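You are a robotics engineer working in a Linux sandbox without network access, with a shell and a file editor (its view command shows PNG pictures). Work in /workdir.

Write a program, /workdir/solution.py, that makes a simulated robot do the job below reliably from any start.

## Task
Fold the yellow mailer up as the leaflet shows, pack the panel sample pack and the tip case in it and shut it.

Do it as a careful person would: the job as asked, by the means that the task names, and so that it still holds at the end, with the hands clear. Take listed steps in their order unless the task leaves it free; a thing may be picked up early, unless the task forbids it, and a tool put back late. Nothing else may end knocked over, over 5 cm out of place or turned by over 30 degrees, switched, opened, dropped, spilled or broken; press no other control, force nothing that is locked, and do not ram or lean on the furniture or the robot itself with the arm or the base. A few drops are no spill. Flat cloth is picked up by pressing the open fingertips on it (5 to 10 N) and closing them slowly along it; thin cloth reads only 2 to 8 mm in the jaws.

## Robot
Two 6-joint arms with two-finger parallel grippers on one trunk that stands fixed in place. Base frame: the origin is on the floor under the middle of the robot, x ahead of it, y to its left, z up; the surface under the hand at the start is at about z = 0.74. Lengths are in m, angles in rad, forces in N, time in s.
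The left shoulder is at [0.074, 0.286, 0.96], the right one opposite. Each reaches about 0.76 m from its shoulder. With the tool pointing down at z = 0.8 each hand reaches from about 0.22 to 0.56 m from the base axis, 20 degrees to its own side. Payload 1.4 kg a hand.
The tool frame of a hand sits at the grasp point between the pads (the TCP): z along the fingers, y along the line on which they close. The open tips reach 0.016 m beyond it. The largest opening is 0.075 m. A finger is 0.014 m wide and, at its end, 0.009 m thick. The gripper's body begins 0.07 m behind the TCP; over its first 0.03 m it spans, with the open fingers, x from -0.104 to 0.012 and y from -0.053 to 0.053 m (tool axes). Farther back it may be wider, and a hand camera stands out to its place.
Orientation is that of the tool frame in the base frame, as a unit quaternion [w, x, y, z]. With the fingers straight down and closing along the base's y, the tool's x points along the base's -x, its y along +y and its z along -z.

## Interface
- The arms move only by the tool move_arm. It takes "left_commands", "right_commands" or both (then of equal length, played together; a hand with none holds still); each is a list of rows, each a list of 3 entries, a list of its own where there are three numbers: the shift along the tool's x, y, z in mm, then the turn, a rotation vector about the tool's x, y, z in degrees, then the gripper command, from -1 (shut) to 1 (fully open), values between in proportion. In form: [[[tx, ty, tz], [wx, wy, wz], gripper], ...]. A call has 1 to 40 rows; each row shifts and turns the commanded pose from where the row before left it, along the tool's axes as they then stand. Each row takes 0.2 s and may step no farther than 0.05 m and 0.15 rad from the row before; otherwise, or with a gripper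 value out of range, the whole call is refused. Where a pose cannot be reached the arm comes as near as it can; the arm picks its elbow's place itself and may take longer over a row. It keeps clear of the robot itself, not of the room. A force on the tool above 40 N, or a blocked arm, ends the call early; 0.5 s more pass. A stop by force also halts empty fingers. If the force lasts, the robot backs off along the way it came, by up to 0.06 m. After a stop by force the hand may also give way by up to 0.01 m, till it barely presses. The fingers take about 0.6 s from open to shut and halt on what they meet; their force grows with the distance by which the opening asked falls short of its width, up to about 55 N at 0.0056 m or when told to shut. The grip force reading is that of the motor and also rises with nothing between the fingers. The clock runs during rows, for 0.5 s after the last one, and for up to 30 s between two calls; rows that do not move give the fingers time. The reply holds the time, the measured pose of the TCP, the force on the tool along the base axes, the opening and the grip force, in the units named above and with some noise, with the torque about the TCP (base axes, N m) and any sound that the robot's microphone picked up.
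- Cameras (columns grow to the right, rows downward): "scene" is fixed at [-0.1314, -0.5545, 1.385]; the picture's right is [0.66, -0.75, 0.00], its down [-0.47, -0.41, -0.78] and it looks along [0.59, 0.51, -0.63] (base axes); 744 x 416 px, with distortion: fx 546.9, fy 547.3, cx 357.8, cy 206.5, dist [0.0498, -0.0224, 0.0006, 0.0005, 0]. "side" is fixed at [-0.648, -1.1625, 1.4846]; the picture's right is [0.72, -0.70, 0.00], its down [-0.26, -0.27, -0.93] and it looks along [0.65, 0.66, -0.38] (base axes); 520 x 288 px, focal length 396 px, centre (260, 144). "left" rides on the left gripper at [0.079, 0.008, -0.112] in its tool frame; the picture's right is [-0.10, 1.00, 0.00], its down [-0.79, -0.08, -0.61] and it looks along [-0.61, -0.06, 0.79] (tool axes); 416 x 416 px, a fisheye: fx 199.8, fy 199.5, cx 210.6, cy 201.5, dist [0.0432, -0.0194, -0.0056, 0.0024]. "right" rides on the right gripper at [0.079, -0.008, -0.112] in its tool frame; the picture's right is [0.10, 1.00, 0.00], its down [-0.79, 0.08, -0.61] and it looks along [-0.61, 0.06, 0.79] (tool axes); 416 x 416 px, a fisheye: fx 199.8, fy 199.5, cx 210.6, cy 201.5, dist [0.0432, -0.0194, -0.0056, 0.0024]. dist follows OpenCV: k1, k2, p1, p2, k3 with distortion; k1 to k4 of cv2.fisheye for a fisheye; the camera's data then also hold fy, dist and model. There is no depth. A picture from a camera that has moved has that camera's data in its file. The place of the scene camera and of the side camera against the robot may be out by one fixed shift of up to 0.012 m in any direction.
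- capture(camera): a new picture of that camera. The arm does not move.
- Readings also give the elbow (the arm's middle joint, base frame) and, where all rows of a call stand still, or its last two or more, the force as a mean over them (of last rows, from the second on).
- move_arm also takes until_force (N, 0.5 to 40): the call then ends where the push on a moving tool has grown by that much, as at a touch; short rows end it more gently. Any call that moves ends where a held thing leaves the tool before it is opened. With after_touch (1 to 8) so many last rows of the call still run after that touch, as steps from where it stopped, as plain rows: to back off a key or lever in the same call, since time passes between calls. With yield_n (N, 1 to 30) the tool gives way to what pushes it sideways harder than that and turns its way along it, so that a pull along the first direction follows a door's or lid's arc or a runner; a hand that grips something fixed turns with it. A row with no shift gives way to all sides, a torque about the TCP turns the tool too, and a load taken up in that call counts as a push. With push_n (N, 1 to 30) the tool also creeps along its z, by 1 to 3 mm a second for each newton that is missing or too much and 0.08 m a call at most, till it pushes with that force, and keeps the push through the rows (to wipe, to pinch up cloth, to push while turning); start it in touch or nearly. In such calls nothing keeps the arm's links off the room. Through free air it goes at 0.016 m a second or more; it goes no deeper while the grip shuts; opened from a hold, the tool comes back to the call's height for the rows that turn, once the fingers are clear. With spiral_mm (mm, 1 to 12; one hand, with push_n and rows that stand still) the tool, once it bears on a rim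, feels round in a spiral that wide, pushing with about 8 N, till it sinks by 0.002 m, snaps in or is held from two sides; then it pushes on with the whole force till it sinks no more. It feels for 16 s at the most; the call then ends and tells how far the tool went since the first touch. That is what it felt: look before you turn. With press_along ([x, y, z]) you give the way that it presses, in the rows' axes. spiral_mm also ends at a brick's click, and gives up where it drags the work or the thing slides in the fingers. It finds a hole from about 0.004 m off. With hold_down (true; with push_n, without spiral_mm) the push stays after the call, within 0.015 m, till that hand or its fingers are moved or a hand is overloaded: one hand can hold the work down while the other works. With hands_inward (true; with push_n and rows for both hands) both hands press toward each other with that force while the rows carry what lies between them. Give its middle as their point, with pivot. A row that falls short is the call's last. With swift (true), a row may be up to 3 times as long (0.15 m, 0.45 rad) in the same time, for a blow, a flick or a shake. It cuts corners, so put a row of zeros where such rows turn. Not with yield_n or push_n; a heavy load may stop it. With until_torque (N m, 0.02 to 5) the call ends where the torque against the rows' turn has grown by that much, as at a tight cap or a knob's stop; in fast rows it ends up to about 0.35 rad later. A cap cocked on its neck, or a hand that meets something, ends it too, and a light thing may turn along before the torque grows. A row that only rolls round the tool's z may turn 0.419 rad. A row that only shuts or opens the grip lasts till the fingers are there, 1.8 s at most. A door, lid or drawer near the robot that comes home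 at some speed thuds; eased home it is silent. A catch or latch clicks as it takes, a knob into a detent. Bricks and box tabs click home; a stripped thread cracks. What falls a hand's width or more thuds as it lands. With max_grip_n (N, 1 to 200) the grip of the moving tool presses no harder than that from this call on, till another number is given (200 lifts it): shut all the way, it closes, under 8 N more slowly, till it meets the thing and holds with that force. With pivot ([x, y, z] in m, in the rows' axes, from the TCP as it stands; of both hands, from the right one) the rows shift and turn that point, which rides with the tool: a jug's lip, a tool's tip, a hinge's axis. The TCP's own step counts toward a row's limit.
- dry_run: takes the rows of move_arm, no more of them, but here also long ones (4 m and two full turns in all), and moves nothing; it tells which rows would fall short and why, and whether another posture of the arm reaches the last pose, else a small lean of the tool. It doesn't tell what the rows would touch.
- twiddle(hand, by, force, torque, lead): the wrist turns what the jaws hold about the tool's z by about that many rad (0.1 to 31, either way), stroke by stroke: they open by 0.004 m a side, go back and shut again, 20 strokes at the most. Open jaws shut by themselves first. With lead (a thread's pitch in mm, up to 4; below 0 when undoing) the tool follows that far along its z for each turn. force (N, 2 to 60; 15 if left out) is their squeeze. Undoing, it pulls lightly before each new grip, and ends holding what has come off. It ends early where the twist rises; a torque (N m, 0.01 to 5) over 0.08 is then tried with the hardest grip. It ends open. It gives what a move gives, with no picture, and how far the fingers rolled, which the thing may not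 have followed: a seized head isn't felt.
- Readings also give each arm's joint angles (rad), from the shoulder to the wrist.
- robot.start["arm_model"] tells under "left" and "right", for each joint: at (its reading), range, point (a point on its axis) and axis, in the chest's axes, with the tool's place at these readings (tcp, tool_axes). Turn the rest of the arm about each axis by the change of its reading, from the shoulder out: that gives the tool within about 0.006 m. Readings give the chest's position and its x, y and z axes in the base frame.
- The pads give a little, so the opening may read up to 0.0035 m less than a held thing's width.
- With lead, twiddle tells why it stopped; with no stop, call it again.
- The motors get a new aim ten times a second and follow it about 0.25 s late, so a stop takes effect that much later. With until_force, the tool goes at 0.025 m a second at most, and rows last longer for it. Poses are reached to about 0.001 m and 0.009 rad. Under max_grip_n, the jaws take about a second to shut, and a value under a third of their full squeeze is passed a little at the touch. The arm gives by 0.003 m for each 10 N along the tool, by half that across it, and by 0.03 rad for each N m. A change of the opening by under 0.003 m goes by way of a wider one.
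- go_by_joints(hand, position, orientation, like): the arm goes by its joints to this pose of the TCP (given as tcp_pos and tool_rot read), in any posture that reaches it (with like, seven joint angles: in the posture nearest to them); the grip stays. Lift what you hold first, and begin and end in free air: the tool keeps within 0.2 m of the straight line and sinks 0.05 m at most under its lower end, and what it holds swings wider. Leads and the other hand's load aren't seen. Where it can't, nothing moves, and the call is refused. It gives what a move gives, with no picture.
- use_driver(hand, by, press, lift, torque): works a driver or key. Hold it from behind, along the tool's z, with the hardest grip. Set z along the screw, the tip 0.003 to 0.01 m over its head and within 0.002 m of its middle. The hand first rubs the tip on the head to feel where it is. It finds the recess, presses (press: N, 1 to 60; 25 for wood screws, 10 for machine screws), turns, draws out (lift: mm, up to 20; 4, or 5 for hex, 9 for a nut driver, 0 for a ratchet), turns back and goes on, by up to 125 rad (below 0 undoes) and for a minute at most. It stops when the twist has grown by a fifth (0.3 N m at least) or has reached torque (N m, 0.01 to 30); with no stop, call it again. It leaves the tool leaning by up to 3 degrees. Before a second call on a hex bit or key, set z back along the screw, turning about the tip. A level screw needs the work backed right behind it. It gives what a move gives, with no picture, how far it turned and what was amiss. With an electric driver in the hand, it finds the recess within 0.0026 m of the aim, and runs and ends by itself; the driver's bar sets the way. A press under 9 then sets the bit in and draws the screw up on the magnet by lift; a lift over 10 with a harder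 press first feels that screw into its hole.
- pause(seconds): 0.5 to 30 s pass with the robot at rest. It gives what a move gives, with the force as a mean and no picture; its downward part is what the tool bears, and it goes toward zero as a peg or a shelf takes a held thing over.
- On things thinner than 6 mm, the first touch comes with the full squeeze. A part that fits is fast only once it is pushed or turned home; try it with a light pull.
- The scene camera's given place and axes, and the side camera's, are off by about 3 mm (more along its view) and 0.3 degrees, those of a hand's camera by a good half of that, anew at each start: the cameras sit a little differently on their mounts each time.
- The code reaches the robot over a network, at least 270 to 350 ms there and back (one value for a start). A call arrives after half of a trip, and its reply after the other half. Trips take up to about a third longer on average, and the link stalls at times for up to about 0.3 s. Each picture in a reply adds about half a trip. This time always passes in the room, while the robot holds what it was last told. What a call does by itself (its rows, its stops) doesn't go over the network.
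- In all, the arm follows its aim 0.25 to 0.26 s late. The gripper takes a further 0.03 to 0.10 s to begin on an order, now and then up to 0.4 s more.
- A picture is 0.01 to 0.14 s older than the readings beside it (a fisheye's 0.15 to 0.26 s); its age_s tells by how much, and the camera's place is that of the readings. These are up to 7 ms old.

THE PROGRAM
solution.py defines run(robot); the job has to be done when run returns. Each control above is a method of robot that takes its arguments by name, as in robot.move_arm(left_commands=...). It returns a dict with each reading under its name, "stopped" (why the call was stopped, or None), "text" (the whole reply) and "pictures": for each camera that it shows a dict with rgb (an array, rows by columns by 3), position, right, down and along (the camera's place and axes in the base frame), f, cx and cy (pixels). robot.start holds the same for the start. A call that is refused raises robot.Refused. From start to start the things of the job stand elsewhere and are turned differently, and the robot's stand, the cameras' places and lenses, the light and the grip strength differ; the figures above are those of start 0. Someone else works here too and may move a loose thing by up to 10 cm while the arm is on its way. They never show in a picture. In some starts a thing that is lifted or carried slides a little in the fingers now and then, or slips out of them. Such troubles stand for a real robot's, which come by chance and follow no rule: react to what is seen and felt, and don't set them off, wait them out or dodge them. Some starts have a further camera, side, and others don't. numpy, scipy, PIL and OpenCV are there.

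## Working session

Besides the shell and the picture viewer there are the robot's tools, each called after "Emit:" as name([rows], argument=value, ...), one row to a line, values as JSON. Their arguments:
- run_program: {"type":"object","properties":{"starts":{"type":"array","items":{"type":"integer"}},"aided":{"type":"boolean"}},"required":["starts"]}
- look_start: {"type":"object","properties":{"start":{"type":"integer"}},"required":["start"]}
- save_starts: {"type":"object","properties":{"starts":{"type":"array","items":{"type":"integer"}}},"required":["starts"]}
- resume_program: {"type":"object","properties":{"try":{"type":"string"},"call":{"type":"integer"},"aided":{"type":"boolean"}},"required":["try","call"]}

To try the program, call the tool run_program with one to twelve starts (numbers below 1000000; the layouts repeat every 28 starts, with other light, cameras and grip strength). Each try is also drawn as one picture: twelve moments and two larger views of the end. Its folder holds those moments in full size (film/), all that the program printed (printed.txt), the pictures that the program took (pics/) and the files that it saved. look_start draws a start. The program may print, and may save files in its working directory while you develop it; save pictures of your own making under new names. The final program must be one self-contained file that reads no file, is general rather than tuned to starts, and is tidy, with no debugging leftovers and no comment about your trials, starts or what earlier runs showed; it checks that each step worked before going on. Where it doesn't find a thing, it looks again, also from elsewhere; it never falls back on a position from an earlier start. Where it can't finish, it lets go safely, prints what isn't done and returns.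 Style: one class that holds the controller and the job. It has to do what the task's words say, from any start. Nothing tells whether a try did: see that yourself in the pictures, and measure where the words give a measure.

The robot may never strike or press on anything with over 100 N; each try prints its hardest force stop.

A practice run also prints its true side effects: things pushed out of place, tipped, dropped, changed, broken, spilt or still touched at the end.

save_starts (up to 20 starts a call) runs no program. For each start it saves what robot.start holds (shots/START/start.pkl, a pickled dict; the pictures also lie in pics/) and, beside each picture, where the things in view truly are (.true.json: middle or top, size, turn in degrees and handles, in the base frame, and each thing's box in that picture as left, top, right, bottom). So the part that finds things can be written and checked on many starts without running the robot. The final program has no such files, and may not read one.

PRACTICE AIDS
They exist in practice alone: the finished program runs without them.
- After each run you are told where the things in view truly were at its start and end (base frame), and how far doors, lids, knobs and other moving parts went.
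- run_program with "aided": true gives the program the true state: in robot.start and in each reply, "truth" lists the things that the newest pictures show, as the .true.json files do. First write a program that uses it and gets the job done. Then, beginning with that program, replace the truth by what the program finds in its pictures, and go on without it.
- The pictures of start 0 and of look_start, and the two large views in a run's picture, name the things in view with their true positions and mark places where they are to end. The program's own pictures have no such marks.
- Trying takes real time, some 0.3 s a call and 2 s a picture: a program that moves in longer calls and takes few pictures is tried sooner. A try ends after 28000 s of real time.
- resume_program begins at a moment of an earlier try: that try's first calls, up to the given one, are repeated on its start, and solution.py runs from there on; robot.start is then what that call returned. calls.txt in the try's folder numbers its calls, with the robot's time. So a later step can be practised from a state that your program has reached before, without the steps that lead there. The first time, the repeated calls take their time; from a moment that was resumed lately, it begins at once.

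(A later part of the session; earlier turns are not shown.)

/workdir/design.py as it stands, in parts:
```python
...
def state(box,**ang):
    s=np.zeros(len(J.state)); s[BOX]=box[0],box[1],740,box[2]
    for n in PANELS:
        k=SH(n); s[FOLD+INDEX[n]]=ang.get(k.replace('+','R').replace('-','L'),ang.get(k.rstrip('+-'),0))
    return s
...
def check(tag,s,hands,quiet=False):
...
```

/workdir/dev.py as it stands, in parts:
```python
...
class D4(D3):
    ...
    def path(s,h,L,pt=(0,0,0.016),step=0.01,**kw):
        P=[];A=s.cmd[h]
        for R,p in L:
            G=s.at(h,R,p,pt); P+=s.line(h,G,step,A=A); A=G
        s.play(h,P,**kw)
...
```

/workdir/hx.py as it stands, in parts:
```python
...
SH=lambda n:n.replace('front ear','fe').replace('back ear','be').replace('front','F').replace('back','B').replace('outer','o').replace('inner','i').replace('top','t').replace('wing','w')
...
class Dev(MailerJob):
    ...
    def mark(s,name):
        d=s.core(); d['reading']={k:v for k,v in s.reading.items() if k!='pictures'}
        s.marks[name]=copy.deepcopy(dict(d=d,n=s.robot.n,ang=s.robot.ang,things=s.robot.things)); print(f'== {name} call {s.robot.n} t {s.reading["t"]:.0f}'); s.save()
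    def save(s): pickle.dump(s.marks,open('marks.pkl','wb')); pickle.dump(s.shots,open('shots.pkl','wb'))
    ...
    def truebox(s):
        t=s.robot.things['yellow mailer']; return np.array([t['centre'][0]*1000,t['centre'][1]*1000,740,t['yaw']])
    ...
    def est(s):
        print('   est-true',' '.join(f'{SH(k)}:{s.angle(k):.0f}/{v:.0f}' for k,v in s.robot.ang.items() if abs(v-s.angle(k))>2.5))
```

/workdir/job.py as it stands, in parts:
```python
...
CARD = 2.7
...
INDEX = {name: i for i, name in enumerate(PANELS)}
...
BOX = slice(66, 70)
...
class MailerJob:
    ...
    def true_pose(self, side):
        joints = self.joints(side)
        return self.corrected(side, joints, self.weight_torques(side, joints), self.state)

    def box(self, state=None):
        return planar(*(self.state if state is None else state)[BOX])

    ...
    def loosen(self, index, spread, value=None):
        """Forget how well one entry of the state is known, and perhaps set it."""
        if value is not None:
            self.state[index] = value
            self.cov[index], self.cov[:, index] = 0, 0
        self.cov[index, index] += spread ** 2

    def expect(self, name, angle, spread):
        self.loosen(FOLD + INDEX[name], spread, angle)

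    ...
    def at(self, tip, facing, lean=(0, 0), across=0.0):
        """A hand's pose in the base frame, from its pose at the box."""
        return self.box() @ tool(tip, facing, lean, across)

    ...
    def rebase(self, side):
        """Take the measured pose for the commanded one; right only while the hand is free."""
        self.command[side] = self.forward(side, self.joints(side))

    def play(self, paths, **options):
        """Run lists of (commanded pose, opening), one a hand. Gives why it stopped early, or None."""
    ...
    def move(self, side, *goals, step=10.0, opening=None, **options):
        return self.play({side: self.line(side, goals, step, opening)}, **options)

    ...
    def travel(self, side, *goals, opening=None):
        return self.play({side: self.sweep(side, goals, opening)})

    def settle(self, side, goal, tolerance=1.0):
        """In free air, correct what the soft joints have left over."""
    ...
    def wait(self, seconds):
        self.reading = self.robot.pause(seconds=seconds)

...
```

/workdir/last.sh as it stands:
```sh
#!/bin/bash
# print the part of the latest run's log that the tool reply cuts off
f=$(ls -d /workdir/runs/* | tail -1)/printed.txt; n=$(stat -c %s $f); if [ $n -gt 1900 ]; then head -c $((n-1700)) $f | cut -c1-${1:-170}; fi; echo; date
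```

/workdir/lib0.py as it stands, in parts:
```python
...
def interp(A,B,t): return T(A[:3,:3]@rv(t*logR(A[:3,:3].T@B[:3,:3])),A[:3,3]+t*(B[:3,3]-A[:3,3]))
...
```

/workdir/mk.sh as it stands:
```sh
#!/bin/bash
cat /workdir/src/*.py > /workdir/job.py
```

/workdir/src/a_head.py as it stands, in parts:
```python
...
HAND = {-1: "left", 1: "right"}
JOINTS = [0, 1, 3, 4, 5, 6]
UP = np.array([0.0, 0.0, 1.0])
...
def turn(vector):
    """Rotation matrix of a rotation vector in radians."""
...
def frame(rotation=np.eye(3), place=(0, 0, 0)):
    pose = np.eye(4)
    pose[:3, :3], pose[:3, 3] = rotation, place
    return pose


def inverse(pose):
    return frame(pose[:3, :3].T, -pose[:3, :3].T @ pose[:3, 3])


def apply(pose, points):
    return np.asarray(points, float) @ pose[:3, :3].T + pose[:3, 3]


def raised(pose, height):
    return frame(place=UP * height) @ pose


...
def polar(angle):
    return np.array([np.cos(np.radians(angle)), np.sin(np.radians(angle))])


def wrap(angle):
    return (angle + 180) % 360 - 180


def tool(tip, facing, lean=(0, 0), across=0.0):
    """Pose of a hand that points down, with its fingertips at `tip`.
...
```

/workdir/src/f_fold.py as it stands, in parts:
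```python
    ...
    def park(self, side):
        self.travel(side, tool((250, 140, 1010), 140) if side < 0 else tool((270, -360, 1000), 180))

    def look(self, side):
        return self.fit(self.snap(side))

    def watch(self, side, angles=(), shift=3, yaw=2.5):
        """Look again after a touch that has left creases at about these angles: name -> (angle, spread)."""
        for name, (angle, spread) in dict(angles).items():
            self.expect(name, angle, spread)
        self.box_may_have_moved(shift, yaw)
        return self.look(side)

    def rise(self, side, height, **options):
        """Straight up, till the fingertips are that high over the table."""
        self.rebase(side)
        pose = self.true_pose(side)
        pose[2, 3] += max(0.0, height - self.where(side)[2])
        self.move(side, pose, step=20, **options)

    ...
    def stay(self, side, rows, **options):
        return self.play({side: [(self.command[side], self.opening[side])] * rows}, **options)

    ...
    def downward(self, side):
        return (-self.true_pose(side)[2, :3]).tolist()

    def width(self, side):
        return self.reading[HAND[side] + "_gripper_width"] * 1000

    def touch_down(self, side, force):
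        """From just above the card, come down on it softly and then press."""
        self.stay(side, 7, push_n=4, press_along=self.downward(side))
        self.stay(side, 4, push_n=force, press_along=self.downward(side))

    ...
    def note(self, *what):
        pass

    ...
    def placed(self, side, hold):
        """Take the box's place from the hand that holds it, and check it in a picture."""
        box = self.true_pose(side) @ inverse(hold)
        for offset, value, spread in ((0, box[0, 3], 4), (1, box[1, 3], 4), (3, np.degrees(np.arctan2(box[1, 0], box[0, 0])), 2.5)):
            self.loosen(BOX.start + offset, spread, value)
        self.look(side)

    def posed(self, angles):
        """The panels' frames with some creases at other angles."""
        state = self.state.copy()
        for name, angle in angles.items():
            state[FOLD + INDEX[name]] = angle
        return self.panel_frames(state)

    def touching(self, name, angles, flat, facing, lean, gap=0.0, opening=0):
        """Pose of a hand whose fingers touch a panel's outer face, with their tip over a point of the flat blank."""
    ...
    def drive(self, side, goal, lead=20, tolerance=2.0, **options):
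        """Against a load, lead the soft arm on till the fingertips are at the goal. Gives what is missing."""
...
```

Emit:
resume_program(try="050_start24", call=172, aided=true)

```text
start 24: the program ran to its end; ended at 433 s after 37 calls; force stops 0; side effects: sb box is still touched; picture: runs/051_start24/film.png
truly, at the start (base frame, m): yellow mailer middle [0.398, -0.156, 0.741], turned -148.0 degrees; panel sample pack middle [0.55, 0.115, 0.749], turned 170.0 degrees; yellow mailer inside top [0.4, -0.159, 0.743], turned -148.0 degrees; tip case middle [0.737, -0.101, 0.748], turned 7.0 degrees; yellow mailer right back ear middle [0.35, -0.283, 0.741], turned to 0.0 degrees (shut 90.0, open 0.0); yellow mailer right outer wall middle [0.299, -0.219, 0.741], turned to -0.0 degrees (shut 90.0, open 0.0); yellow mailer right wall top middle [0.271, -0.236, 0.741], turned to 0.0 degrees (shut 90.0, open 0.0); yellow mailer right inner wall middle [0.243, -0.253, 0.741], turned to 0.0 degrees (shut 90.0, open 0.0); yellow mailer right lid wing middle [0.404, -0.349, 0.741], turned to 0.0 degrees (shut 90.0, open 0.0); yellow mailer back wall middle [0.443, -0.226, 0.741], turned to -0.0 degrees (shut 90.0, open 0.0); yellow mailer left front ear middle [0.446, -0.028, 0.741], turned to -0.0 degrees (shut 90.0, open 0.0); yellow mailer lid middle [0.487, -0.295, 0.741], turned to -0.0 degrees (shut 90.0, open 0.0); yellow mailer right front ear middle [0.263, -0.144, 0.741], turned to -0.0 degrees (shut 90.0, open 0.0); yellow mailer front wall middle [0.354, -0.085, 0.741], turned to 0.0 degrees (shut 90.0, open 0.0); brake nut middle [0.223, -0.407, 0.747], turned -135.0 degrees; driver card middle [0.297, -0.46, 0.76], turned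 -130.0 degrees
truly, at the end (base frame, m): yellow mailer middle [0.363, -0.151, 0.741], turned -94.0 degrees; panel sample pack middle [0.55, 0.115, 0.749], turned 170.0 degrees; yellow mailer inside top [0.367, -0.151, 0.743], turned -94.0 degrees; tip case middle [0.737, -0.101, 0.748], turned 7.0 degrees; yellow mailer left outer wall middle [0.372, -0.033, 0.742], turned to 0.9 degrees (shut 90.0, open 0.0); yellow mailer left back ear middle [0.439, -0.048, 0.766], turned to 0.0 degrees (shut 90.0, open 0.0); yellow mailer back wall middle [0.432, -0.156, 0.767], turned to 59.6 degrees (shut 90.0, open 0.0); yellow mailer left wall top middle [0.375, 0.0, 0.742], turned to -0.0 degrees (shut 90.0, open 0.0); yellow mailer left front ear middle [0.31, -0.038, 0.769], turned to -13.3 degrees (shut 90.0, open 0.0); yellow mailer right front ear middle [0.3, -0.255, 0.77], turned to 1.8 degrees (shut 90.0, open 0.0); yellow mailer front wall middle [0.307, -0.146, 0.771], turned to 86.4 degrees (shut 90.0, open 0.0); yellow mailer left inner wall middle [0.377, 0.032, 0.743], turned to 0.0 degrees (shut 90.0, open 0.0); yellow mailer left lid wing middle [0.481, -0.061, 0.838], turned to 0.7 degrees (shut 90.0, open 0.0); yellow mailer right outer wall middle [0.354, -0.268, 0.742], turned to -0.0 degrees (shut 90.0, open 0.0); yellow mailer right back ear middle [0.405, -0.235, 0.778], turned to 99.0 degrees (shut 90.0, open 0.0); yellow mailer right wall top middle [0.352, -0.301, 0.742], turned to 1.2 degrees (shut 90.0, open 0.0)
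truly, parts that move: yellow mailer right back ear turns from 90 (shut) to 0 (open) degrees: 0 at the start, 0 to 0 on the way, 0 at the end; yellow mailer right outer wall turns from 90 (shut) to 0 (open) degrees: -0 at the start, -0 to -0 on the way, -0 at the end; yellow mailer right wall top turns from 90 (shut) to 0 (open) degrees: 0 at the start, 0 to 0 on the way, 0 at the end; yellow mailer right inner wall turns from 90 (shut) to 0 (open) degrees: 0 at the start, 0 to 0 on the way, 0 at the end; yellow mailer right lid wing turns from 90 (shut) to 0 (open) degrees: 0 at the start, 0 to 0 on the way, 0 at the end; yellow mailer back wall turns from 90 (shut) to 0 (open) degrees: -0 at the start, -0 to -0 on the way, -0 at the end; yellow mailer left front ear turns from 90 (shut) to 0 (open) degrees: -0 at the start, -0 to -0 on the way, -0 at the end; yellow mailer lid turns from 90 (shut) to 0 (open) degrees: -0 at the start, -0 to -0 on the way, -0 at the end
   est-true 
H w0 g39 #175 tip[-59  22   2] ln[-31  -7] F[-9 -8 28] 
back w0 g36 #179 tip[120  98  17] ln[ 45 -19] F[ 2  3 -2] 
45 w0 g36 #181 tip[121  44  30] ln[ 45 -20] F[ 1  5 -3] be+=39 B=83
90 w0 g36 #183 tip[98 31 38] ln[ 46 -32] F[ 2  2 -3] be+=81 B=77
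140 w0 g36 #185 tip[64 48 39] ln[ 47 -34] F[ 1 -3  1] be+=140 B=63
170 w0 g36 #187 tip[55 61 33] ln[ 47 -34] F[ 2 -3  3] be+=168 B=51
done w0 g36 #192 tip[115  47 108] ln[ 45 -23] F[-1  1 -2] be+=99 B=59
   est-true 
front w0 g36 #196 tip[115 -92  31] ln[30  0] F[ 0  2 -1] 
45 w0 g36 #198 tip[121 -49  34] ln[30  2] F[ 1 -5  2] fe+=13 F=101
90 w0 g35 #200 tip[116 -38  28] ln[25  4] F[11 -1 14] dB[0 1 0] tilt2 o+=-7 t+=6 F=124 o-=2
140 w0 g37 #202 tip[ 82 -48  34] ln[26  3] F[4 1 0] dB[0 1 0] tilt1 o+=-2 t+=2 fe+=8 F=115
170 w0 g36 #204 tip[ 56 -54  36] ln[29  1] F[ 0  2 -1] fe+=2 F=106
done w0 g36 #209 tip[113 -40 108] ln[30  0] F[ 0  0 -1] F=86
   est-true fe+:79/2
== ears+ call 209 t 431
```

```bash
cd /workdir
python - <<'E'
s=open('src/f_fold.py').read()
s+='''
    def fold_ear(self, side, wall, most=160):
        """With shut fingertips, push an ear in and well past square, low down so that its wall stays."""
        ear, start = wall + " ear" + END[side], self.angle(wall)

        def against(angle, gap=0):
            leaning = np.interp(angle, (0, 30, 70, 100, 160), (start, max(start, 80) + 6, max(start, 80) + 4, start, start - 8))
            if wall == "back":
                flat, facing, lean = (122, np.interp(angle, (45, 90), (82, 74))), -90, np.interp(angle, (45, 100), (-15, -22))
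            else:
                flat, facing, lean = (124, -72), 90 - 90 * side, np.interp(angle, (45, 130), (-14, 15))
            return self.touching(ear, {ear: angle, wall: leaning}, (side * flat[0], flat[1]), facing, (side * 43, lean), gap)

        beside = frame(place=self.box()[:3, 0] * side * (40 if wall == "back" else 0)) @ against(self.angle(ear), 10)
        self.travel(side, raised(beside, 70), opening=0)
        self.watch(side, shift=1, yaw=1)
        self.move(side, beside, against(self.angle(ear), 8))
        self.move(side, *[against(angle) for angle in (10, 25, 45)], step=6)
        self.note(ear + "45", side)
        self.move(side, *[against(angle) for angle in np.linspace(65, most, 6)], step=6)
        self.note("most", side)
        self.wait(4)
        self.move(side, against(125), against(100), against(75, 5), step=8)
        self.rise(side, 110)
        self.watch(side, {ear: (90, 10), wall: (start, 5)})
        self.note("done", side)

    def roll_box(self, side, most=42):
        """Holding the front wall, rock the box onto either side, so that the side flaps stay off the table."""
        self.rebase(side)
        hold = inverse(self.box()) @ self.true_pose(side)
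        for way in (side, -side):
            edge = frame(place=(way * 88.2, 0, 0))
            rolled = [self.box() @ edge @ frame(turn((0, np.radians(way * angle), 0)), (0, 0, -min(angle, 2))) @ inverse(edge) @ hold
                      for angle in np.linspace(0, most, 7)]
            self.move(side, *rolled, step=12)
            self.note("rolled", side)
            self.wait(3)
            self.move(side, *rolled[::-1], step=15)
            self.expect("outer" + END[way], .5 * most - 2, 6)
        self.placed(side, hold)
'''
open('src/f_fold.py','w').write(s)
s=open('src/a_head.py').read()
s=s.replace('JOINTS =','END = {-1: "-", 1: "+"}\nJOINTS =',1)
open('src/a_head.py','w').write(s)
E
./mk.sh; cat > solution.py <<'E'
import sys; sys.path.insert(0,'/workdir')
from hx import *
def run(robot):
  d=Dev(robot,'050','F')
  try:
    d.watch(1,{'front ear+':(-13,4),'front ear-':(-13,4),'front':(85,5)})
    d.stay(-1,5,push_n=22,hold_down=True,press_along=d.downward(-1))
    d.fold_ear(1,'back'); d.fold_ear(1,'front'); d.est()
    d.rise(-1,110); d.travel(-1,d.at((-120,-30,130),180,(-35,0)))
    d.hold(1,(42,0),0,(28,-5),22); d.note('H',1)
    d.fold_ear(-1,'back'); d.fold_ear(-1,'front'); d.est()
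    d.park(-1); d.rise(1,110); d.mark('ears')
  finally: d.save()
E
```

```text
(no output)
```

Emit:
resume_program(try="050_start24", call=172, aided=true)

```text
start 24: the program ran to its end; ended at 499 s after 63 calls; force stops 1, the hardest at 43 N; side effects: none; picture: runs/052_start24/film.png
truly, at the start (base frame, m): yellow mailer middle [0.398, -0.156, 0.741], turned -148.0 degrees; panel sample pack middle [0.55, 0.115, 0.749], turned 170.0 degrees; yellow mailer inside top [0.4, -0.159, 0.743], turned -148.0 degrees; tip case middle [0.737, -0.101, 0.748], turned 7.0 degrees; yellow mailer right back ear middle [0.35, -0.283, 0.741], turned to 0.0 degrees (shut 90.0, open 0.0); yellow mailer right outer wall middle [0.299, -0.219, 0.741], turned to -0.0 degrees (shut 90.0, open 0.0); yellow mailer right wall top middle [0.271, -0.236, 0.741], turned to 0.0 degrees (shut 90.0, open 0.0); yellow mailer right inner wall middle [0.243, -0.253, 0.741], turned to 0.0 degrees (shut 90.0, open 0.0); yellow mailer right lid wing middle [0.404, -0.349, 0.741], turned to 0.0 degrees (shut 90.0, open 0.0); yellow mailer back wall middle [0.443, -0.226, 0.741], turned to -0.0 degrees (shut 90.0, open 0.0); yellow mailer left front ear middle [0.446, -0.028, 0.741], turned to -0.0 degrees (shut 90.0, open 0.0); yellow mailer lid middle [0.487, -0.295, 0.741], turned to -0.0 degrees (shut 90.0, open 0.0); yellow mailer right front ear middle [0.263, -0.144, 0.741], turned to -0.0 degrees (shut 90.0, open 0.0); yellow mailer front wall middle [0.354, -0.085, 0.741], turned to 0.0 degrees (shut 90.0, open 0.0); brake nut middle [0.223, -0.407, 0.747], turned -135.0 degrees; driver card middle [0.297, -0.46, 0.76], turned -130.0 degrees
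truly, at the end (base frame, m): yellow mailer middle [0.414, -0.152, 0.741], turned -85.0 degrees; panel sample pack middle [0.55, 0.115, 0.749], turned 170.0 degrees; yellow mailer inside top [0.418, -0.151, 0.743], turned -85.0 degrees; tip case middle [0.737, -0.101, 0.748], turned 7.0 degrees; yellow mailer front wall middle [0.35, -0.158, 0.769], turned to 69.1 degrees (shut 90.0, open 0.0); yellow mailer right front ear middle [0.364, -0.265, 0.769], turned to 10.5 degrees (shut 90.0, open 0.0); yellow mailer right back ear middle [0.461, -0.24, 0.774], turned to 72.5 degrees (shut 90.0, open 0.0); yellow mailer lid middle [0.493, -0.144, 0.85], turned to 0.6 degrees (shut 90.0, open 0.0); yellow mailer right lid wing middle [0.502, -0.242, 0.85], turned to 0.6 degrees (shut 90.0, open 0.0); yellow mailer right outer wall middle [0.425, -0.269, 0.742], turned to 0.2 degrees (shut 90.0, open 0.0); yellow mailer back wall middle [0.474, -0.146, 0.77], turned to 76.4 degrees (shut 90.0, open 0.0); yellow mailer left front ear middle [0.364, -0.071, 0.776], turned to 89.5 degrees (shut 90.0, open 0.0); yellow mailer right wall top middle [0.428, -0.302, 0.742], turned to 1.0 degrees (shut 90.0, open 0.0); yellow mailer tuck flap middle [0.51, -0.143, 0.926], turned to 0.0 degrees (shut 90.0, open 0.0); yellow mailer right inner wall middle [0.431, -0.334, 0.743], turned to 0.9 degrees (shut 90.0, open 0.0); yellow mailer left back ear middle [0.444, -0.056, 0.774], turned to 71.1 degrees (shut 90.0, open 0.0)
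truly, parts that move: yellow mailer right back ear turns from 90 (shut) to 0 (open) degrees: 0 at the start, 0 to 0 on the way, 0 at the end; yellow mailer right outer wall turns from 90 (shut) to 0 (open) degrees: -0 at the start, -0 to -0 on the way, -0 at the end; yellow mailer right wall top turns from 90 (shut) to 0 (open) degrees: 0 at the start, 0 to 0 on the way, 0 at the end; yellow mailer right inner wall turns from 90 (shut) to 0 (open) degrees: 0 at the start, 0 to 0 on the way, 0 at the end; yellow mailer right lid wing turns from 90 (shut) to 0 (open) degrees: 0 at the start, 0 to 0 on the way, 0 at the end; yellow mailer back wall turns from 90 (shut) to 0 (open) degrees: -0 at the start, -0 to -0 on the way, -0 at the end; yellow mailer left front ear turns from 90 (shut) to 0 (open) degrees: -0 at the start, -0 to -0 on the way, -0 at the end; yellow mailer lid turns from 90 (shut) to 0 (open) degrees: -0 at the start, -0 to -0 on the way, -0 at the end
back ear+45 w0 g36 #179 tip[122  44  28] ln[ 44 -20] F[ 1  4 -2] be+=37 B=82
most w0 g36 #181 tip[69 59 22] ln[ 40 -29] F[14 -1  3] dB[-1 17  8] tilt3 be+=126 w+=-3 B=84 o-=3
done w0 g36 #186 tip[111  -5 107] ln[ 42 -29] F[ 0  1 -3] dB[-1  3  0] tilt0 be+=73 B=78
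front ear+45 w0 g36 #191 tip[120 -42  19] ln[ 43 -16] F[ 4 -7  8] fe+=28 F=96
  STOP#192 stopped in row 18 (right hand): the force on the tool passed its limit at 43 N (the readings are from after th
most w0 g0 #193 tip[116 -65  24] ln[27 23] F[ 3 -4  7] fe+=16 F=99
done w0 g0 #198 tip[103 -28 108] ln[46 -8] F[ 0  1 -2] dB[-1 24 13] tilt0 t+=3 B=74 fe+=11 F=86
   est-true t+:-0/3 B:78/74 fe+:90/11
H w0 g0 #209 tip[ 47 -12   2] ln[26 -3] F[ 3 -4 30] dB[-1 23 13] tilt0 F=64
back ear-45 w0 g39 #214 tip[-122   43   29] ln[-44 -19] F[ 3  4 -3] dB[1 3 2] tilt0 B=89 be-=30
most w0 g39 #216 tip[-52  45  31] ln[-46 -28] F[-4 -3  3] dB[11 16 -7] tilt0 B=74 F=66 be-=123 w-=66
done w0 g39 #221 tip[-120   -4  109] ln[-42 -30] F[ 1  1 -3] dB[0 4 2] tilt0 B=76 be-=71 w-=36
front ear-45 w0 g39 #226 tip[-122  -42   20] ln[-43 -16] F[-3 -4  0] dB[-1  5  2] tilt0 fe-=58
most w0 g38 #228 tip[-54 -40  27] ln[-43  18] F[-3 -2  1] dB[-1  5  2] tilt0 fe-=153 F=64
done w0 g39 #233 tip[-109  -26  108] ln[-43  -4] F[-1  0 -2] dB[-2  4  2] tilt0 fe-=90 F=66
   est-true fe+:90/10 w-:0/36
== ears call 235 t 498
```

```bash
cd /workdir
python - <<'E'
s=open('src/f_fold.py').read()
a=s.index('    def fold_ear('); b=s.index('    def roll_box(')
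s=s[:a]+'''    def grip_upright_front(self, side, x=38, lean=27, wall=84, z=24):
        """Take the creased front wall from above, holding it a little short of upright."""
        def astride(angle):
            return self.at((side * x, -54 - z / np.tan(np.radians(angle)), z), 90 - 90 * side, (side * lean, angle - 90))

        start = np.clip(self.angle("front"), 70, 90)
        self.travel(side, astride(start) @ frame(place=(0, 0, -75)), opening=36)
        self.watch(side, shift=1, yaw=1)
        self.move(side, astride(start), astride(wall))
        self.settle(side, astride(wall), 1.5)
        self.play({side: [(self.command[side], 0)] * 4}, max_grip_n=200)
        self.watch(side, {"front": (wall, 3)})
        self.note("gripped", side)

    def unhand(self, side, opening=36, back=70):
        """Open the jaws and draw the hand back along its fingers."""
        self.play({side: [(self.command[side], opening)] * 3})
        self.rebase(side)
        self.move(side, self.true_pose(side) @ frame(place=(0, 0, -back)), step=15)

    def fold_ear(self, side, wall, most=158):
        """With shut fingertips, push an ear in and well past square, low down so that its wall stays."""
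        ear, start, way = wall + " ear" + END[side], self.angle(wall), 1 if wall == "back" else -1

        def against(angle, gap=0):
            if wall == "back":
                facing, lean = np.interp(angle, (50, 105), (-90, 0)), np.interp(angle, (45, 100), (-15, -20))
                leaning = np.interp(angle, (0, 25, 60, 100), (start, 84, 84, start + 4))
            else:
                facing, lean, leaning = 0, np.interp(angle, (45, 110, 150), (-12, 0, 14)), start
            flat = (side * 123, way * (np.interp(angle, (45, 90), (82, 72)) if wall == "back" else 74))
            return self.touching(ear, {ear: angle, wall: leaning}, flat, 90 + side * (facing - 90), (side * 43, lean), gap)

        beside = frame(place=self.box()[:3, 0] * side * (40 if wall == "back" else 0)) @ against(self.angle(ear), 10)
        self.travel(side, raised(beside, 70), opening=0)
        self.watch(side, shift=1, yaw=1)
        self.move(side, beside, against(self.angle(ear), 8))
        self.move(side, *[against(angle) for angle in (10, 25, 45)], step=6)
        self.note(ear + "45", side)
        self.move(side, *[against(angle) for angle in (60, 75, 90, 105)], step=6)
        self.note("105", side)
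        self.move(side, *[against(angle) for angle in np.linspace(120, most, 3)], step=6)
        self.note("most", side)
        self.wait(4)
        self.move(side, against(130), against(105), against(105, 14), step=8)
        self.rise(side, 110)
        self.watch(side, {ear: (90, 10), wall: (start, 5)})
        self.note("done", side)

'''+s[b:]
open('src/f_fold.py','w').write(s)
s=open('hx.py').read()
s+='''    def watch(s,side,angles=(),shift=3,yaw=2.5):
        f=super().watch(side,angles,shift,yaw); b=s.truebox(); d=b-s.state[BOX]-getattr(s,'gauge',0); d[3]=wrap(d[3])
        bad={k:(round(s.angle(k)),round(v)) for k,v in s.robot.ang.items() if k in s.robot.fresh and abs(v-s.angle(k))>10}
        if (np.hypot(*d[:2])>8 or abs(d[3])>4) and not s.robot.things['yellow mailer']['tilt']:
            print('  RESCUE box',d.round(),'found%.2f'%f); b=b-getattr(s,'gauge',0)
            for i,sp in ((0,3),(1,3),(3,1.5)): s.loosen(BOX.start+i,sp,b[i])
            bad[0]=0
        if bad:
            print('  RESCUE',{SH(k):v for k,v in bad.items() if k})
            for k in bad:
                if k: s.expect(k,s.robot.ang[k],3)
            f=s.look(side)
        return f
'''
open('hx.py','w').write(s)
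E
./mk.sh; cat > solution.py <<'E'
import sys; sys.path.insert(0,'/workdir')
from hx import *
def run(robot):
  d=Dev(robot,'050','F')
  try:
    d.watch(1,{'front ear+':(-13,4),'front ear-':(-13,4),'front':(85,5)})
    d.rise(-1,110); d.travel(-1,d.at((-150,0,130),180,(-35,0)))
    d.grip_upright_front(1)
    d.fold_ear(-1,'back'); d.fold_ear(-1,'front'); d.est()
    d.unhand(1); d.travel(1,d.at((150,0,130),0,(35,0))); d.grip_upright_front(-1)
    d.fold_ear(1,'back'); d.fold_ear(1,'front'); d.est()
    d.park(1); d.mark('ears')
  finally: d.save()
E
```

```text
(no output)
```

Emit:
resume_program(try="050_start24", call=172, aided=true)

```text
start 24: the program ran to its end; ended at 506 s after 79 calls; force stops 0; side effects: sb box front is still touched; picture: runs/053_start24/film.png
truly, at the start (base frame, m): yellow mailer middle [0.398, -0.156, 0.741], turned -148.0 degrees; panel sample pack middle [0.55, 0.115, 0.749], turned 170.0 degrees; yellow mailer inside top [0.4, -0.159, 0.743], turned -148.0 degrees; tip case middle [0.737, -0.101, 0.748], turned 7.0 degrees; yellow mailer right back ear middle [0.35, -0.283, 0.741], turned to 0.0 degrees (shut 90.0, open 0.0); yellow mailer right outer wall middle [0.299, -0.219, 0.741], turned to -0.0 degrees (shut 90.0, open 0.0); yellow mailer right wall top middle [0.271, -0.236, 0.741], turned to 0.0 degrees (shut 90.0, open 0.0); yellow mailer right inner wall middle [0.243, -0.253, 0.741], turned to 0.0 degrees (shut 90.0, open 0.0); yellow mailer right lid wing middle [0.404, -0.349, 0.741], turned to 0.0 degrees (shut 90.0, open 0.0); yellow mailer back wall middle [0.443, -0.226, 0.741], turned to -0.0 degrees (shut 90.0, open 0.0); yellow mailer left front ear middle [0.446,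 -0.028, 0.741], turned to -0.0 degrees (shut 90.0, open 0.0); yellow mailer lid middle [0.487, -0.295, 0.741], turned to -0.0 degrees (shut 90.0, open 0.0); yellow mailer right front ear middle [0.263, -0.144, 0.741], turned to -0.0 degrees (shut 90.0, open 0.0); yellow mailer front wall middle [0.354, -0.085, 0.741], turned to 0.0 degrees (shut 90.0, open 0.0); brake nut middle [0.223, -0.407, 0.747], turned -135.0 degrees; driver card middle [0.297, -0.46, 0.76], turned -130.0 degrees
truly, at the end (base frame, m): yellow mailer middle [0.367, -0.137, 0.742], turned -94.0 degrees; panel sample pack middle [0.55, 0.115, 0.749], turned 170.0 degrees; yellow mailer inside top [0.371, -0.137, 0.743], turned -94.0 degrees; tip case middle [0.737, -0.101, 0.748], turned 7.0 degrees; yellow mailer front wall middle [0.31, -0.133, 0.771], turned to 85.2 degrees (shut 90.0, open 0.0); yellow mailer left front ear middle [0.339, -0.05, 0.772], turned to 91.3 degrees (shut 90.0, open 0.0); yellow mailer left outer wall middle [0.374, -0.019, 0.742], turned to 0.9 degrees (shut 90.0, open 0.0); yellow mailer left back ear middle [0.414, -0.053, 0.776], turned to 85.5 degrees (shut 90.0, open 0.0); yellow mailer left wall top middle [0.376, 0.014, 0.742], turned to 0.4 degrees (shut 90.0, open 0.0); yellow mailer back wall middle [0.431, -0.141, 0.769], turned to 69.6 degrees (shut 90.0, open 0.0); yellow mailer right front ear middle [0.329, -0.219, 0.772], turned to 90.3 degrees (shut 90.0, open 0.0); yellow mailer left inner wall middle [0.378, 0.046, 0.743], turned to 0.0 degrees (shut 90.0, open 0.0); yellow mailer left lid wing middle [0.446, -0.055, 0.853], turned to 64.2 degrees (shut 90.0, open 0.0); yellow mailer right back ear middle [0.403, -0.231, 0.776], turned to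 74.1 degrees (shut 90.0, open 0.0); yellow mailer lid middle [0.459, -0.142, 0.846], turned to 0.9 degrees (shut 90.0, open 0.0); yellow mailer right outer wall middle [0.359, -0.254, 0.742], turned to 0.2 degrees (shut 90.0, open 0.0)
truly, parts that move: yellow mailer right back ear turns from 90 (shut) to 0 (open) degrees: 0 at the start, 0 to 0 on the way, 0 at the end; yellow mailer right outer wall turns from 90 (shut) to 0 (open) degrees: -0 at the start, -0 to -0 on the way, -0 at the end; yellow mailer right wall top turns from 90 (shut) to 0 (open) degrees: 0 at the start, 0 to 0 on the way, 0 at the end; yellow mailer right inner wall turns from 90 (shut) to 0 (open) degrees: 0 at the start, 0 to 0 on the way, 0 at the end; yellow mailer right lid wing turns from 90 (shut) to 0 (open) degrees: 0 at the start, 0 to 0 on the way, 0 at the end; yellow mailer back wall turns from 90 (shut) to 0 (open) degrees: -0 at the start, -0 to -0 on the way, -0 at the end; yellow mailer left front ear turns from 90 (shut) to 0 (open) degrees: -0 at the start, -0 to -0 on the way, -0 at the end; yellow mailer lid turns from 90 (shut) to 0 (open) degrees: -0 at the start, -0 to -0 on the way, -0 at the end
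gripped w2 g50 #182 tip[ 38 -56  24] ln[27 -6] F[ 0  1 -1] F=84
back ear-45 w0 g39 #187 tip[-123   42   32] ln[-44 -19] F[ 0  4 -2] dB[-1  1  1] tilt4 B=88 F=88 be-=29
105 w0 g39 #189 tip[-95  36  33] ln[-42 -28] F[-6  3  4] dB[ 4  1 -1] tilt0 B=93 F=85 be-=71 w-=103
most w0 g39 #191 tip[-58  42  29] ln[-44 -26] F[-5 -3  2] dB[ 4  1 -1] tilt0 B=73 be-=147 w-=101
  RESCUE {'w-': (0, 64)}
done w0 g39 #197 tip[-101   15  111] ln[-45 -25] F[ 0  0 -2] dB[-3  1  1] tilt0 B=76 be-=86 w-=64
front ear-45 w0 g39 #202 tip[-120  -45   24] ln[-43 -13] F[-3 -5  2] dB[-1  9  0] tilt0 B=74 fe-=31 F=83
105 w0 g39 #204 tip[-85 -14  29] ln[-42  -2] F[-3 -4  1] dB[-1  9  0] tilt0 fe-=114
most w0 g39 #206 tip[-56 -29  26] ln[-43  16] F[-4 -3  2] dB[-1  8  0] tilt0 fe-=157
done w0 g38 #211 tip[-94 -17 110] ln[-43  -1] F[ 0  0 -3] fe-=91
   est-true 
gripped w2 g49 #221 tip[-38 -57  25] ln[-27  -6] F[-3 -3  2] 
back ear+45 w0 g35 #226 tip[118  40  28] ln[ 44 -19] F[ 1  4 -3] dB[-1 -2 -1] tilt3 be+=29 B=91 F=87
105 w0 g36 #228 tip[95 41 29] ln[ 42 -30] F[11  7  0] dB[-10  -1   2] tilt6 be+=80 w+=105 B=93 F=91
most w0 g35 #230 tip[73 58 24] ln[ 40 -31] F[16  3  4] dB[-25   6   9] tilt2 be+=91 w+=115 F=89
  RESCUE {'w+': (0, 69)}
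done w0 g35 #236 tip[112   8 111] ln[ 44 -28] F[-1  1 -3] be+=74 w+=69 B=79 F=86
front ear+45 w0 g35 #241 tip[116 -47  21] ln[ 44 -13] F[ 0 -4  2] fe+=44
105 w0 g35 #243 tip[ 83 -17  25] ln[43 -2] F[ 1 -3  2] B=78 fe+=115
most w0 g35 #245 tip[ 52 -33  22] ln[43 17] F[2 0 2] B=70 fe+=154
done w0 g34 #250 tip[ 95 -16 107] ln[43 -1] F[ 0  0 -2] fe+=90
   est-true B:79/70
== ears call 251 t 506
```

```bash
cd /workdir && ./last.sh
```

```text
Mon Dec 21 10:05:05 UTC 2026
```

```bash
cd /workdir
python - <<'E'
s=open('src/f_fold.py').read()
a=s.index('    def fold_ear(')
s=s[:a]+'''    def push_ear(self, side, wall, angles, facing, leans, dwell):
        """With shut fingertips, push an ear round through the angles and come away again."""
        ear, start = wall + " ear" + END[side], self.angle(wall)

        def against(angle, gap=0):
            if wall == "back":
                leaning, height = np.interp(angle, (0, 25, 60, 100), (start, 84, 84, start + 2)), np.interp(angle, (45, 90), (28, 18))
            else:
                leaning, height = start, 20
            flat = (side * 123, (54 + height) * (1 if wall == "back" else -1))
            return self.touching(ear, {ear: angle, wall: start if gap > 6 else leaning}, flat, 90 + side * (facing - 90),
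                                 (side * 43, np.interp(angle, *leans)), gap)

        def beside(angle):
            return frame(place=self.box()[:3, 0] * side * 40) @ against(angle, 10)

        self.travel(side, raised(beside(self.angle(ear)), 70), opening=0)
        self.watch(side, shift=1, yaw=1)
        first = self.angle(ear)
        self.move(side, beside(first), against(first, 8))
        self.move(side, *[against(angle) for angle in np.arange(angles, first + 5, -15)[::-1]], step=6)
        self.note(ear, side)
        self.wait(dwell)
        rest = .58 * angles - 2
        self.move(side, *[against(angle, 3) for angle in np.arange(angles - 20, rest, -20)], against(rest, 7), step=8)
        self.move(side, frame(place=self.box()[:3, 0] * side * 25) @ against(rest, 7))
        self.rise(side, 110)
        self.watch(side, {ear: (rest, 10), wall: (start, 5)})
        self.note("done", side)

    def fold_ears(self, side):
        self.push_ear(side, "back", 75, -90, ((45, 75), (-15, -22)), .5)
        self.push_ear(side, "back", 158, 0, ((45, 100), (-20, -20)), 4)
        self.push_ear(side, "front", 158, 0, ((45, 110, 150), (-12, 0, 14)), 4)

    def rock(self, side, most=54):
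        """Holding the front wall, rock the box onto its far side, so that the flap there stays off the table."""
        self.rebase(side)
        hold, edge = inverse(self.box()) @ self.true_pose(side), frame(place=(-side * 88.2, 0, 0))
        rocked = [self.box() @ edge @ frame(turn((0, np.radians(-side * angle), 0)), (0, 0, -min(angle, 2))) @ inverse(edge) @ hold
                  for angle in np.linspace(0, most, 7)]
        self.move(side, *rocked, step=12)
        self.note("rocked", side)
        self.wait(3)
        self.move(side, *rocked[::-1], step=15)
        self.expect("outer" + END[-side], .5 * most - 2, 6)
        self.placed(side, hold)
        self.note("level", side)

    def grip_back_ear(self, side):
        """Take a back ear between the pads, bring the back wall upright by it and press the box down."""
        def astride(angle):
            ear = self.posed({"back": angle, "back ear" + END[side]: 90})[INDEX["back ear" + END[side]]]
            return self.at(apply(ear, (side * 117, 84, CARD / 2)), -90, (0, 47 - angle))

        self.travel(side, raised(astride(self.angle("back")) @ frame(place=(0, 0, -50)), 30), opening=32)
        self.watch(side, shift=1, yaw=1)
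        start = self.angle("back")
        self.move(side, astride(start) @ frame(place=(0, 0, -50)), astride(start))
        self.settle(side, astride(start), 1.5)
        self.play({side: [(self.command[side], 0)] * 4}, max_grip_n=200)
        self.note("ear held", side)
        self.move(side, *[astride(angle) for angle in np.linspace(start, 91, 4)], step=6)
        self.touch_down(side, 12)
        self.stay(side, 2, push_n=12, hold_down=True, press_along=self.downward(side))
        self.note("upright", side)

    def roll_side(self, side):
        """Raise a side flap, bend it over the ears and pinch it till its tabs are in the floor's slots."""
        outer, top, inner = (name + END[side] for name in ("outer", "top", "inner"))

        def pad(x, z, lean, opening):
            """The corner of the inner finger's pad at that place."""
            return self.at((side * x, -8, z + 3), -90, (side * lean, -33), side * opening / 2), opening

        def lifting(angle, gap=0):
            deep = np.interp(angle, (45, 88), (22, 46))
            x, z = (88.2, 0) + 122.8 * polar(angle) - deep * polar(68) + (10 + deep / 7 + gap) * polar(-22)
            return pad(x, z, 22, 0)

        def bending(angle, reach):
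            x, z = (88.2, 60.4) + reach * polar(90 + angle) + 1.4 * polar(angle)
            return pad(x + np.interp(angle, (0, 60, 90), (9, 7, 0)), z, np.interp(angle, (0, 90), (22, 8)), 0)

        def lowering(angle, reach, outside):
            x, z = (81.2, 60.4) + reach * polar(180 + angle) + 1.4 * polar(90 + angle)
            return pad(x, z, np.interp(angle, (0, 45), (8, 0)), outside - x)

        self.travel(side, raised(lifting(self.angle(outer), 12)[0], 80), opening=0)
        self.watch(side, {"back": (91, 3)})
        start = self.angle(outer)
        self.move(side, lifting(start, 12), lifting(start, 0))
        self.move(side, *[lifting(angle) for angle in np.linspace(start, 60, 4)[1:]], step=6)
        self.note("60", side)
        self.move(side, *[lifting(angle) for angle in (70, 80, 90)], bending(0, 20), step=6)
        self.note("90", side)
        self.move(side, bending(20, 20), bending(40, 22), step=4)
        self.drive(side, bending(40, 22)[0])
        self.note("top40", side)
        self.move(side, bending(60, 25), bending(80, 28), bending(95, 30), step=4)
        self.note("top95", side)
        self.move(side, lowering(0, 30, 75), lowering(5, 36, 104), step=4)
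        self.note("open", side, side * self.width(side) / 2)
        self.move(side, lowering(25, 38, 100), lowering(50, 38, 94), step=4)
        self.note("in50", side, side * self.width(side) / 2)
        self.move(side, lowering(65, 38, 91), lowering(80, 38, 90), step=4)
        self.note("in80", side, side * self.width(side) / 2)
        self.move(side, lowering(90, 38, 89.5))
        self.play({side: [(self.command[side], 0)] * 5}, max_grip_n=30)
        self.note("pinch", side)
'''
open('src/f_fold.py','w').write(s)
E
./mk.sh; cat > d6.py <<'E'
from design import *
for box in ((365,-140,-94),(400,-140,-100),(400,-160,-115),(380,-150,-75)):
  for sd in (1,-1):
    print(box,sd)
    H=tool((-85*sd,22,31),-90,(0,-44))
    for tip,l,op in (((200,-8,35),22,0),((98,-8,80),22,0),((45,-8,60),8,60),((80,-8,25),0,10)):
      check(' ',state(box,B=91,F=86,fe=90,be=90),{sd:(tool((tip[0]*sd,*tip[1:]),-90,(l*sd,-33),sd*op/2),op),-sd:(H,3)})
E
python d6.py | cut -c1-150; python -c "
from hx import *
print(tool((0,0,0),-90,(0,0),10)[:3,:].round(1))"
```

```text
(365, -140, -94) 1
  | r miss0 j2:26 roll-14 card66(i+) z63 plate13 wall46 | l miss0 j4:55 roll42 card8(fe-) z51 plate52 wall410 | hands212
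  | r miss0 j2:23 roll10 card33(tuck) z108 plate27 wall155 | l miss0 j4:55 roll42 card8(fe-) z51 plate52 wall410 | hands105
  | r miss0 j2:25 roll19 card18(tuck) z87 plate24 wall214 | l miss0 j4:55 roll42 card8(fe-) z51 plate52 wall410 | hands63
  | r miss0 j2:24 roll20 card8(fe+) z62 plate21 wall221 | l miss0 j4:55 roll42 card8(fe-) z51 plate52 wall410 | hands51
(365, -140, -94) -1
  | l miss0 j2:37 roll30 card66(i-) z63 plate46 wall572 | r miss0 j2:20 roll17 card8(fe+) z51 plate39 wall225 | hands212
  | l miss0 j2:55 roll41 card33(tuck) z108 plate41 wall463 | r miss0 j2:20 roll17 card8(fe+) z51 plate39 wall225 | hands117
  | l miss0 j4:69 roll45 card18(tuck) z87 plate35 wall410 | r miss0 j2:20 roll17 card8(fe+) z51 plate39 wall225 | hands66
  | l miss0 j4:63 roll47 card8(fe-) z62 plate34 wall410 | r miss0 j2:20 roll17 card8(fe+) z51 plate39 wall225 | hands49
(400, -140, -100) 1
  | r miss0 j2:25 roll-5 card66(i+) z63 plate23 wall60 | l miss0 j4:61 roll32 card8(fe-) z51 plate97 wall450 | hands212
  | r miss0 j2:26 roll16 card33(tuck) z108 plate41 wall178 | l miss0 j4:61 roll32 card8(fe-) z51 plate97 wall450 | hands111
  | r miss0 j2:31 roll24 card18(tuck) z87 plate48 wall242 | l miss0 j4:61 roll32 card8(fe-) z51 plate97 wall450 | hands66
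  | r miss0 j2:31 roll25 card8(fe+) z62 plate47 wall249 | l miss0 j4:61 roll32 card8(fe-) z51 plate97 wall450 | hands53
(400, -140, -100) -1
  | l miss0 j2:51 roll21 card66(i-) z63 plate108 wall629 | r miss0 j2:28 roll22 card8(fe+) z51 plate65 wall253 | hands212
  | l miss0 j2:65 roll32 card33(tuck) z108 plate90 wall511 | r miss0 j2:28 roll22 card8(fe+) z51 plate65 wall253 | hands117
  | l miss0 j4:74 roll35 card18(tuck) z87 plate81 wall454 | r miss0 j2:28 roll22 card8(fe+) z51 plate65 wall253 | hands66
  | l miss0 j4:67 roll35 card8(fe-) z62 plate79 wall446 | r miss0 j2:28 roll22 card8(fe+) z51 plate65 wall253 | hands52
(400, -160, -115) 1
  | r miss0 j2:9 roll7 card66(i+) z63 plate-19 wall-2 | l miss0 j1:70 roll17 card8(fe-) z51 plate129 wall441 | hands212
  | r miss0 j2:18 roll31 card33(tuck) z108 plate24 wall134 | l miss0 j1:70 roll17 card8(fe-) z51 plate129 wall441 | hands117
  | r miss0 j2:28 roll39 card18(tuck) z87 plate33 wall205 | l miss0 j1:70 roll17 card8(fe-) z51 plate129 wall441 | hands66
  | r miss0 j2:30 roll41 card8(fe+) z62 plate34 wall213 | l miss0 j1:70 roll17 card8(fe-) z51 plate129 wall441 | hands52
(400, -160, -115) -1
  | l miss0 j4:68 roll7 card66(i-) z63 plate181 wall652 | r miss0 j2:26 roll37 card8(fe+) z51 plate50 wall215 | hands212
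  | l miss0 j4:75 roll18 card33(tuck) z108 plate138 wall516 | r miss0 j2:26 roll37 card8(fe+) z51 plate50 wall215 | hands108
  | l miss0 j3:73 roll20 card18(tuck) z87 plate116 wall447 | r miss0 j2:26 roll37 card8(fe+) z51 plate50 wall215 | hands66
  | l miss0 j1:70 roll20 card8(fe-) z62 plate112 wall439 | r miss0 j2:26 roll37 card8(fe+) z51 plate50 wall215 | hands53
(380, -150, -75) 1
  | r miss0 j4:51 roll-31 card66(i+) z63 plate112 wall129 | l miss0 j4:46 roll69 card8(fe-) z51 plate39 wall408 | hands197
  | r miss0 j2:42 roll-13 card33(tuck) z108 plate85 wall201 | l miss0 j4:46 roll69 card8(fe-) z51 plate39 wall408 | hands93
  | r miss0 j2:35 roll-4 card18(tuck) z87 plate72 wall242 | l miss0 j4:46 roll69 card8(fe-) z51 plate39 wall408 | hands52
  | r miss0 j2:32 roll-4 card8(fe+) z62 plate69 wall247 | l miss0 j4:46 roll69 card8(fe-) z51 plate39 wall408 | hands56
(380, -150, -75) -1
  | l miss0 j2:31 roll57 card66(i-) z63 plate-13 wall484 | r miss0 j2:28 roll-3 card8(fe+) z51 plate87 wall253 | hands212
  | l miss0 j5:54 roll64 card33(tuck) z108 plate22 wall412 | r miss0 j2:28 roll-3 card8(fe+) z51 plate87 wall253 | hands117
  | l miss0 j5:49 roll69 card18(tuck) z87 plate24 wall408 | r miss0 j2:28 roll-3 card8(fe+) z51 plate87 wall253 | hands66
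  | l miss0 j5:47 roll71 card8(fe-) z62 plate21 wall408 | r miss0 j2:28 roll-3 card8(fe+) z51 plate87 wall253 | hands54
[[ 0. -1.  0. 10.]
 [-1. -0.  0.  0.]
 [ 0.  0. -1. 16.]]
```

```bash
cd /workdir && cat > solution.py <<'E'
import sys; sys.path.insert(0,'/workdir')
from hx import *
def run(robot):
  d=Dev(robot,'050','F')
  try:
    d.watch(1,{'front ear+':(-13,4),'front ear-':(-13,4),'front':(85,5)})
    d.rise(-1,110); d.travel(-1,d.at((-150,0,130),180,(-35,0)))
    d.grip_upright_front(1)
    d.fold_ears(-1); d.park(-1); d.rock(1); d.est()
    d.unhand(1); d.travel(1,d.at((150,0,130),0,(35,0))); d.grip_upright_front(-1)
    d.fold_ears(1); d.park(1); d.rock(-1); d.est()
    d.unhand(-1); d.mark('ears')
    d.grip_back_ear(-1); d.mark('held')
    d.roll_side(1); d.mark('pinched')
  finally: d.save()
E
```

```text
(no output)
```

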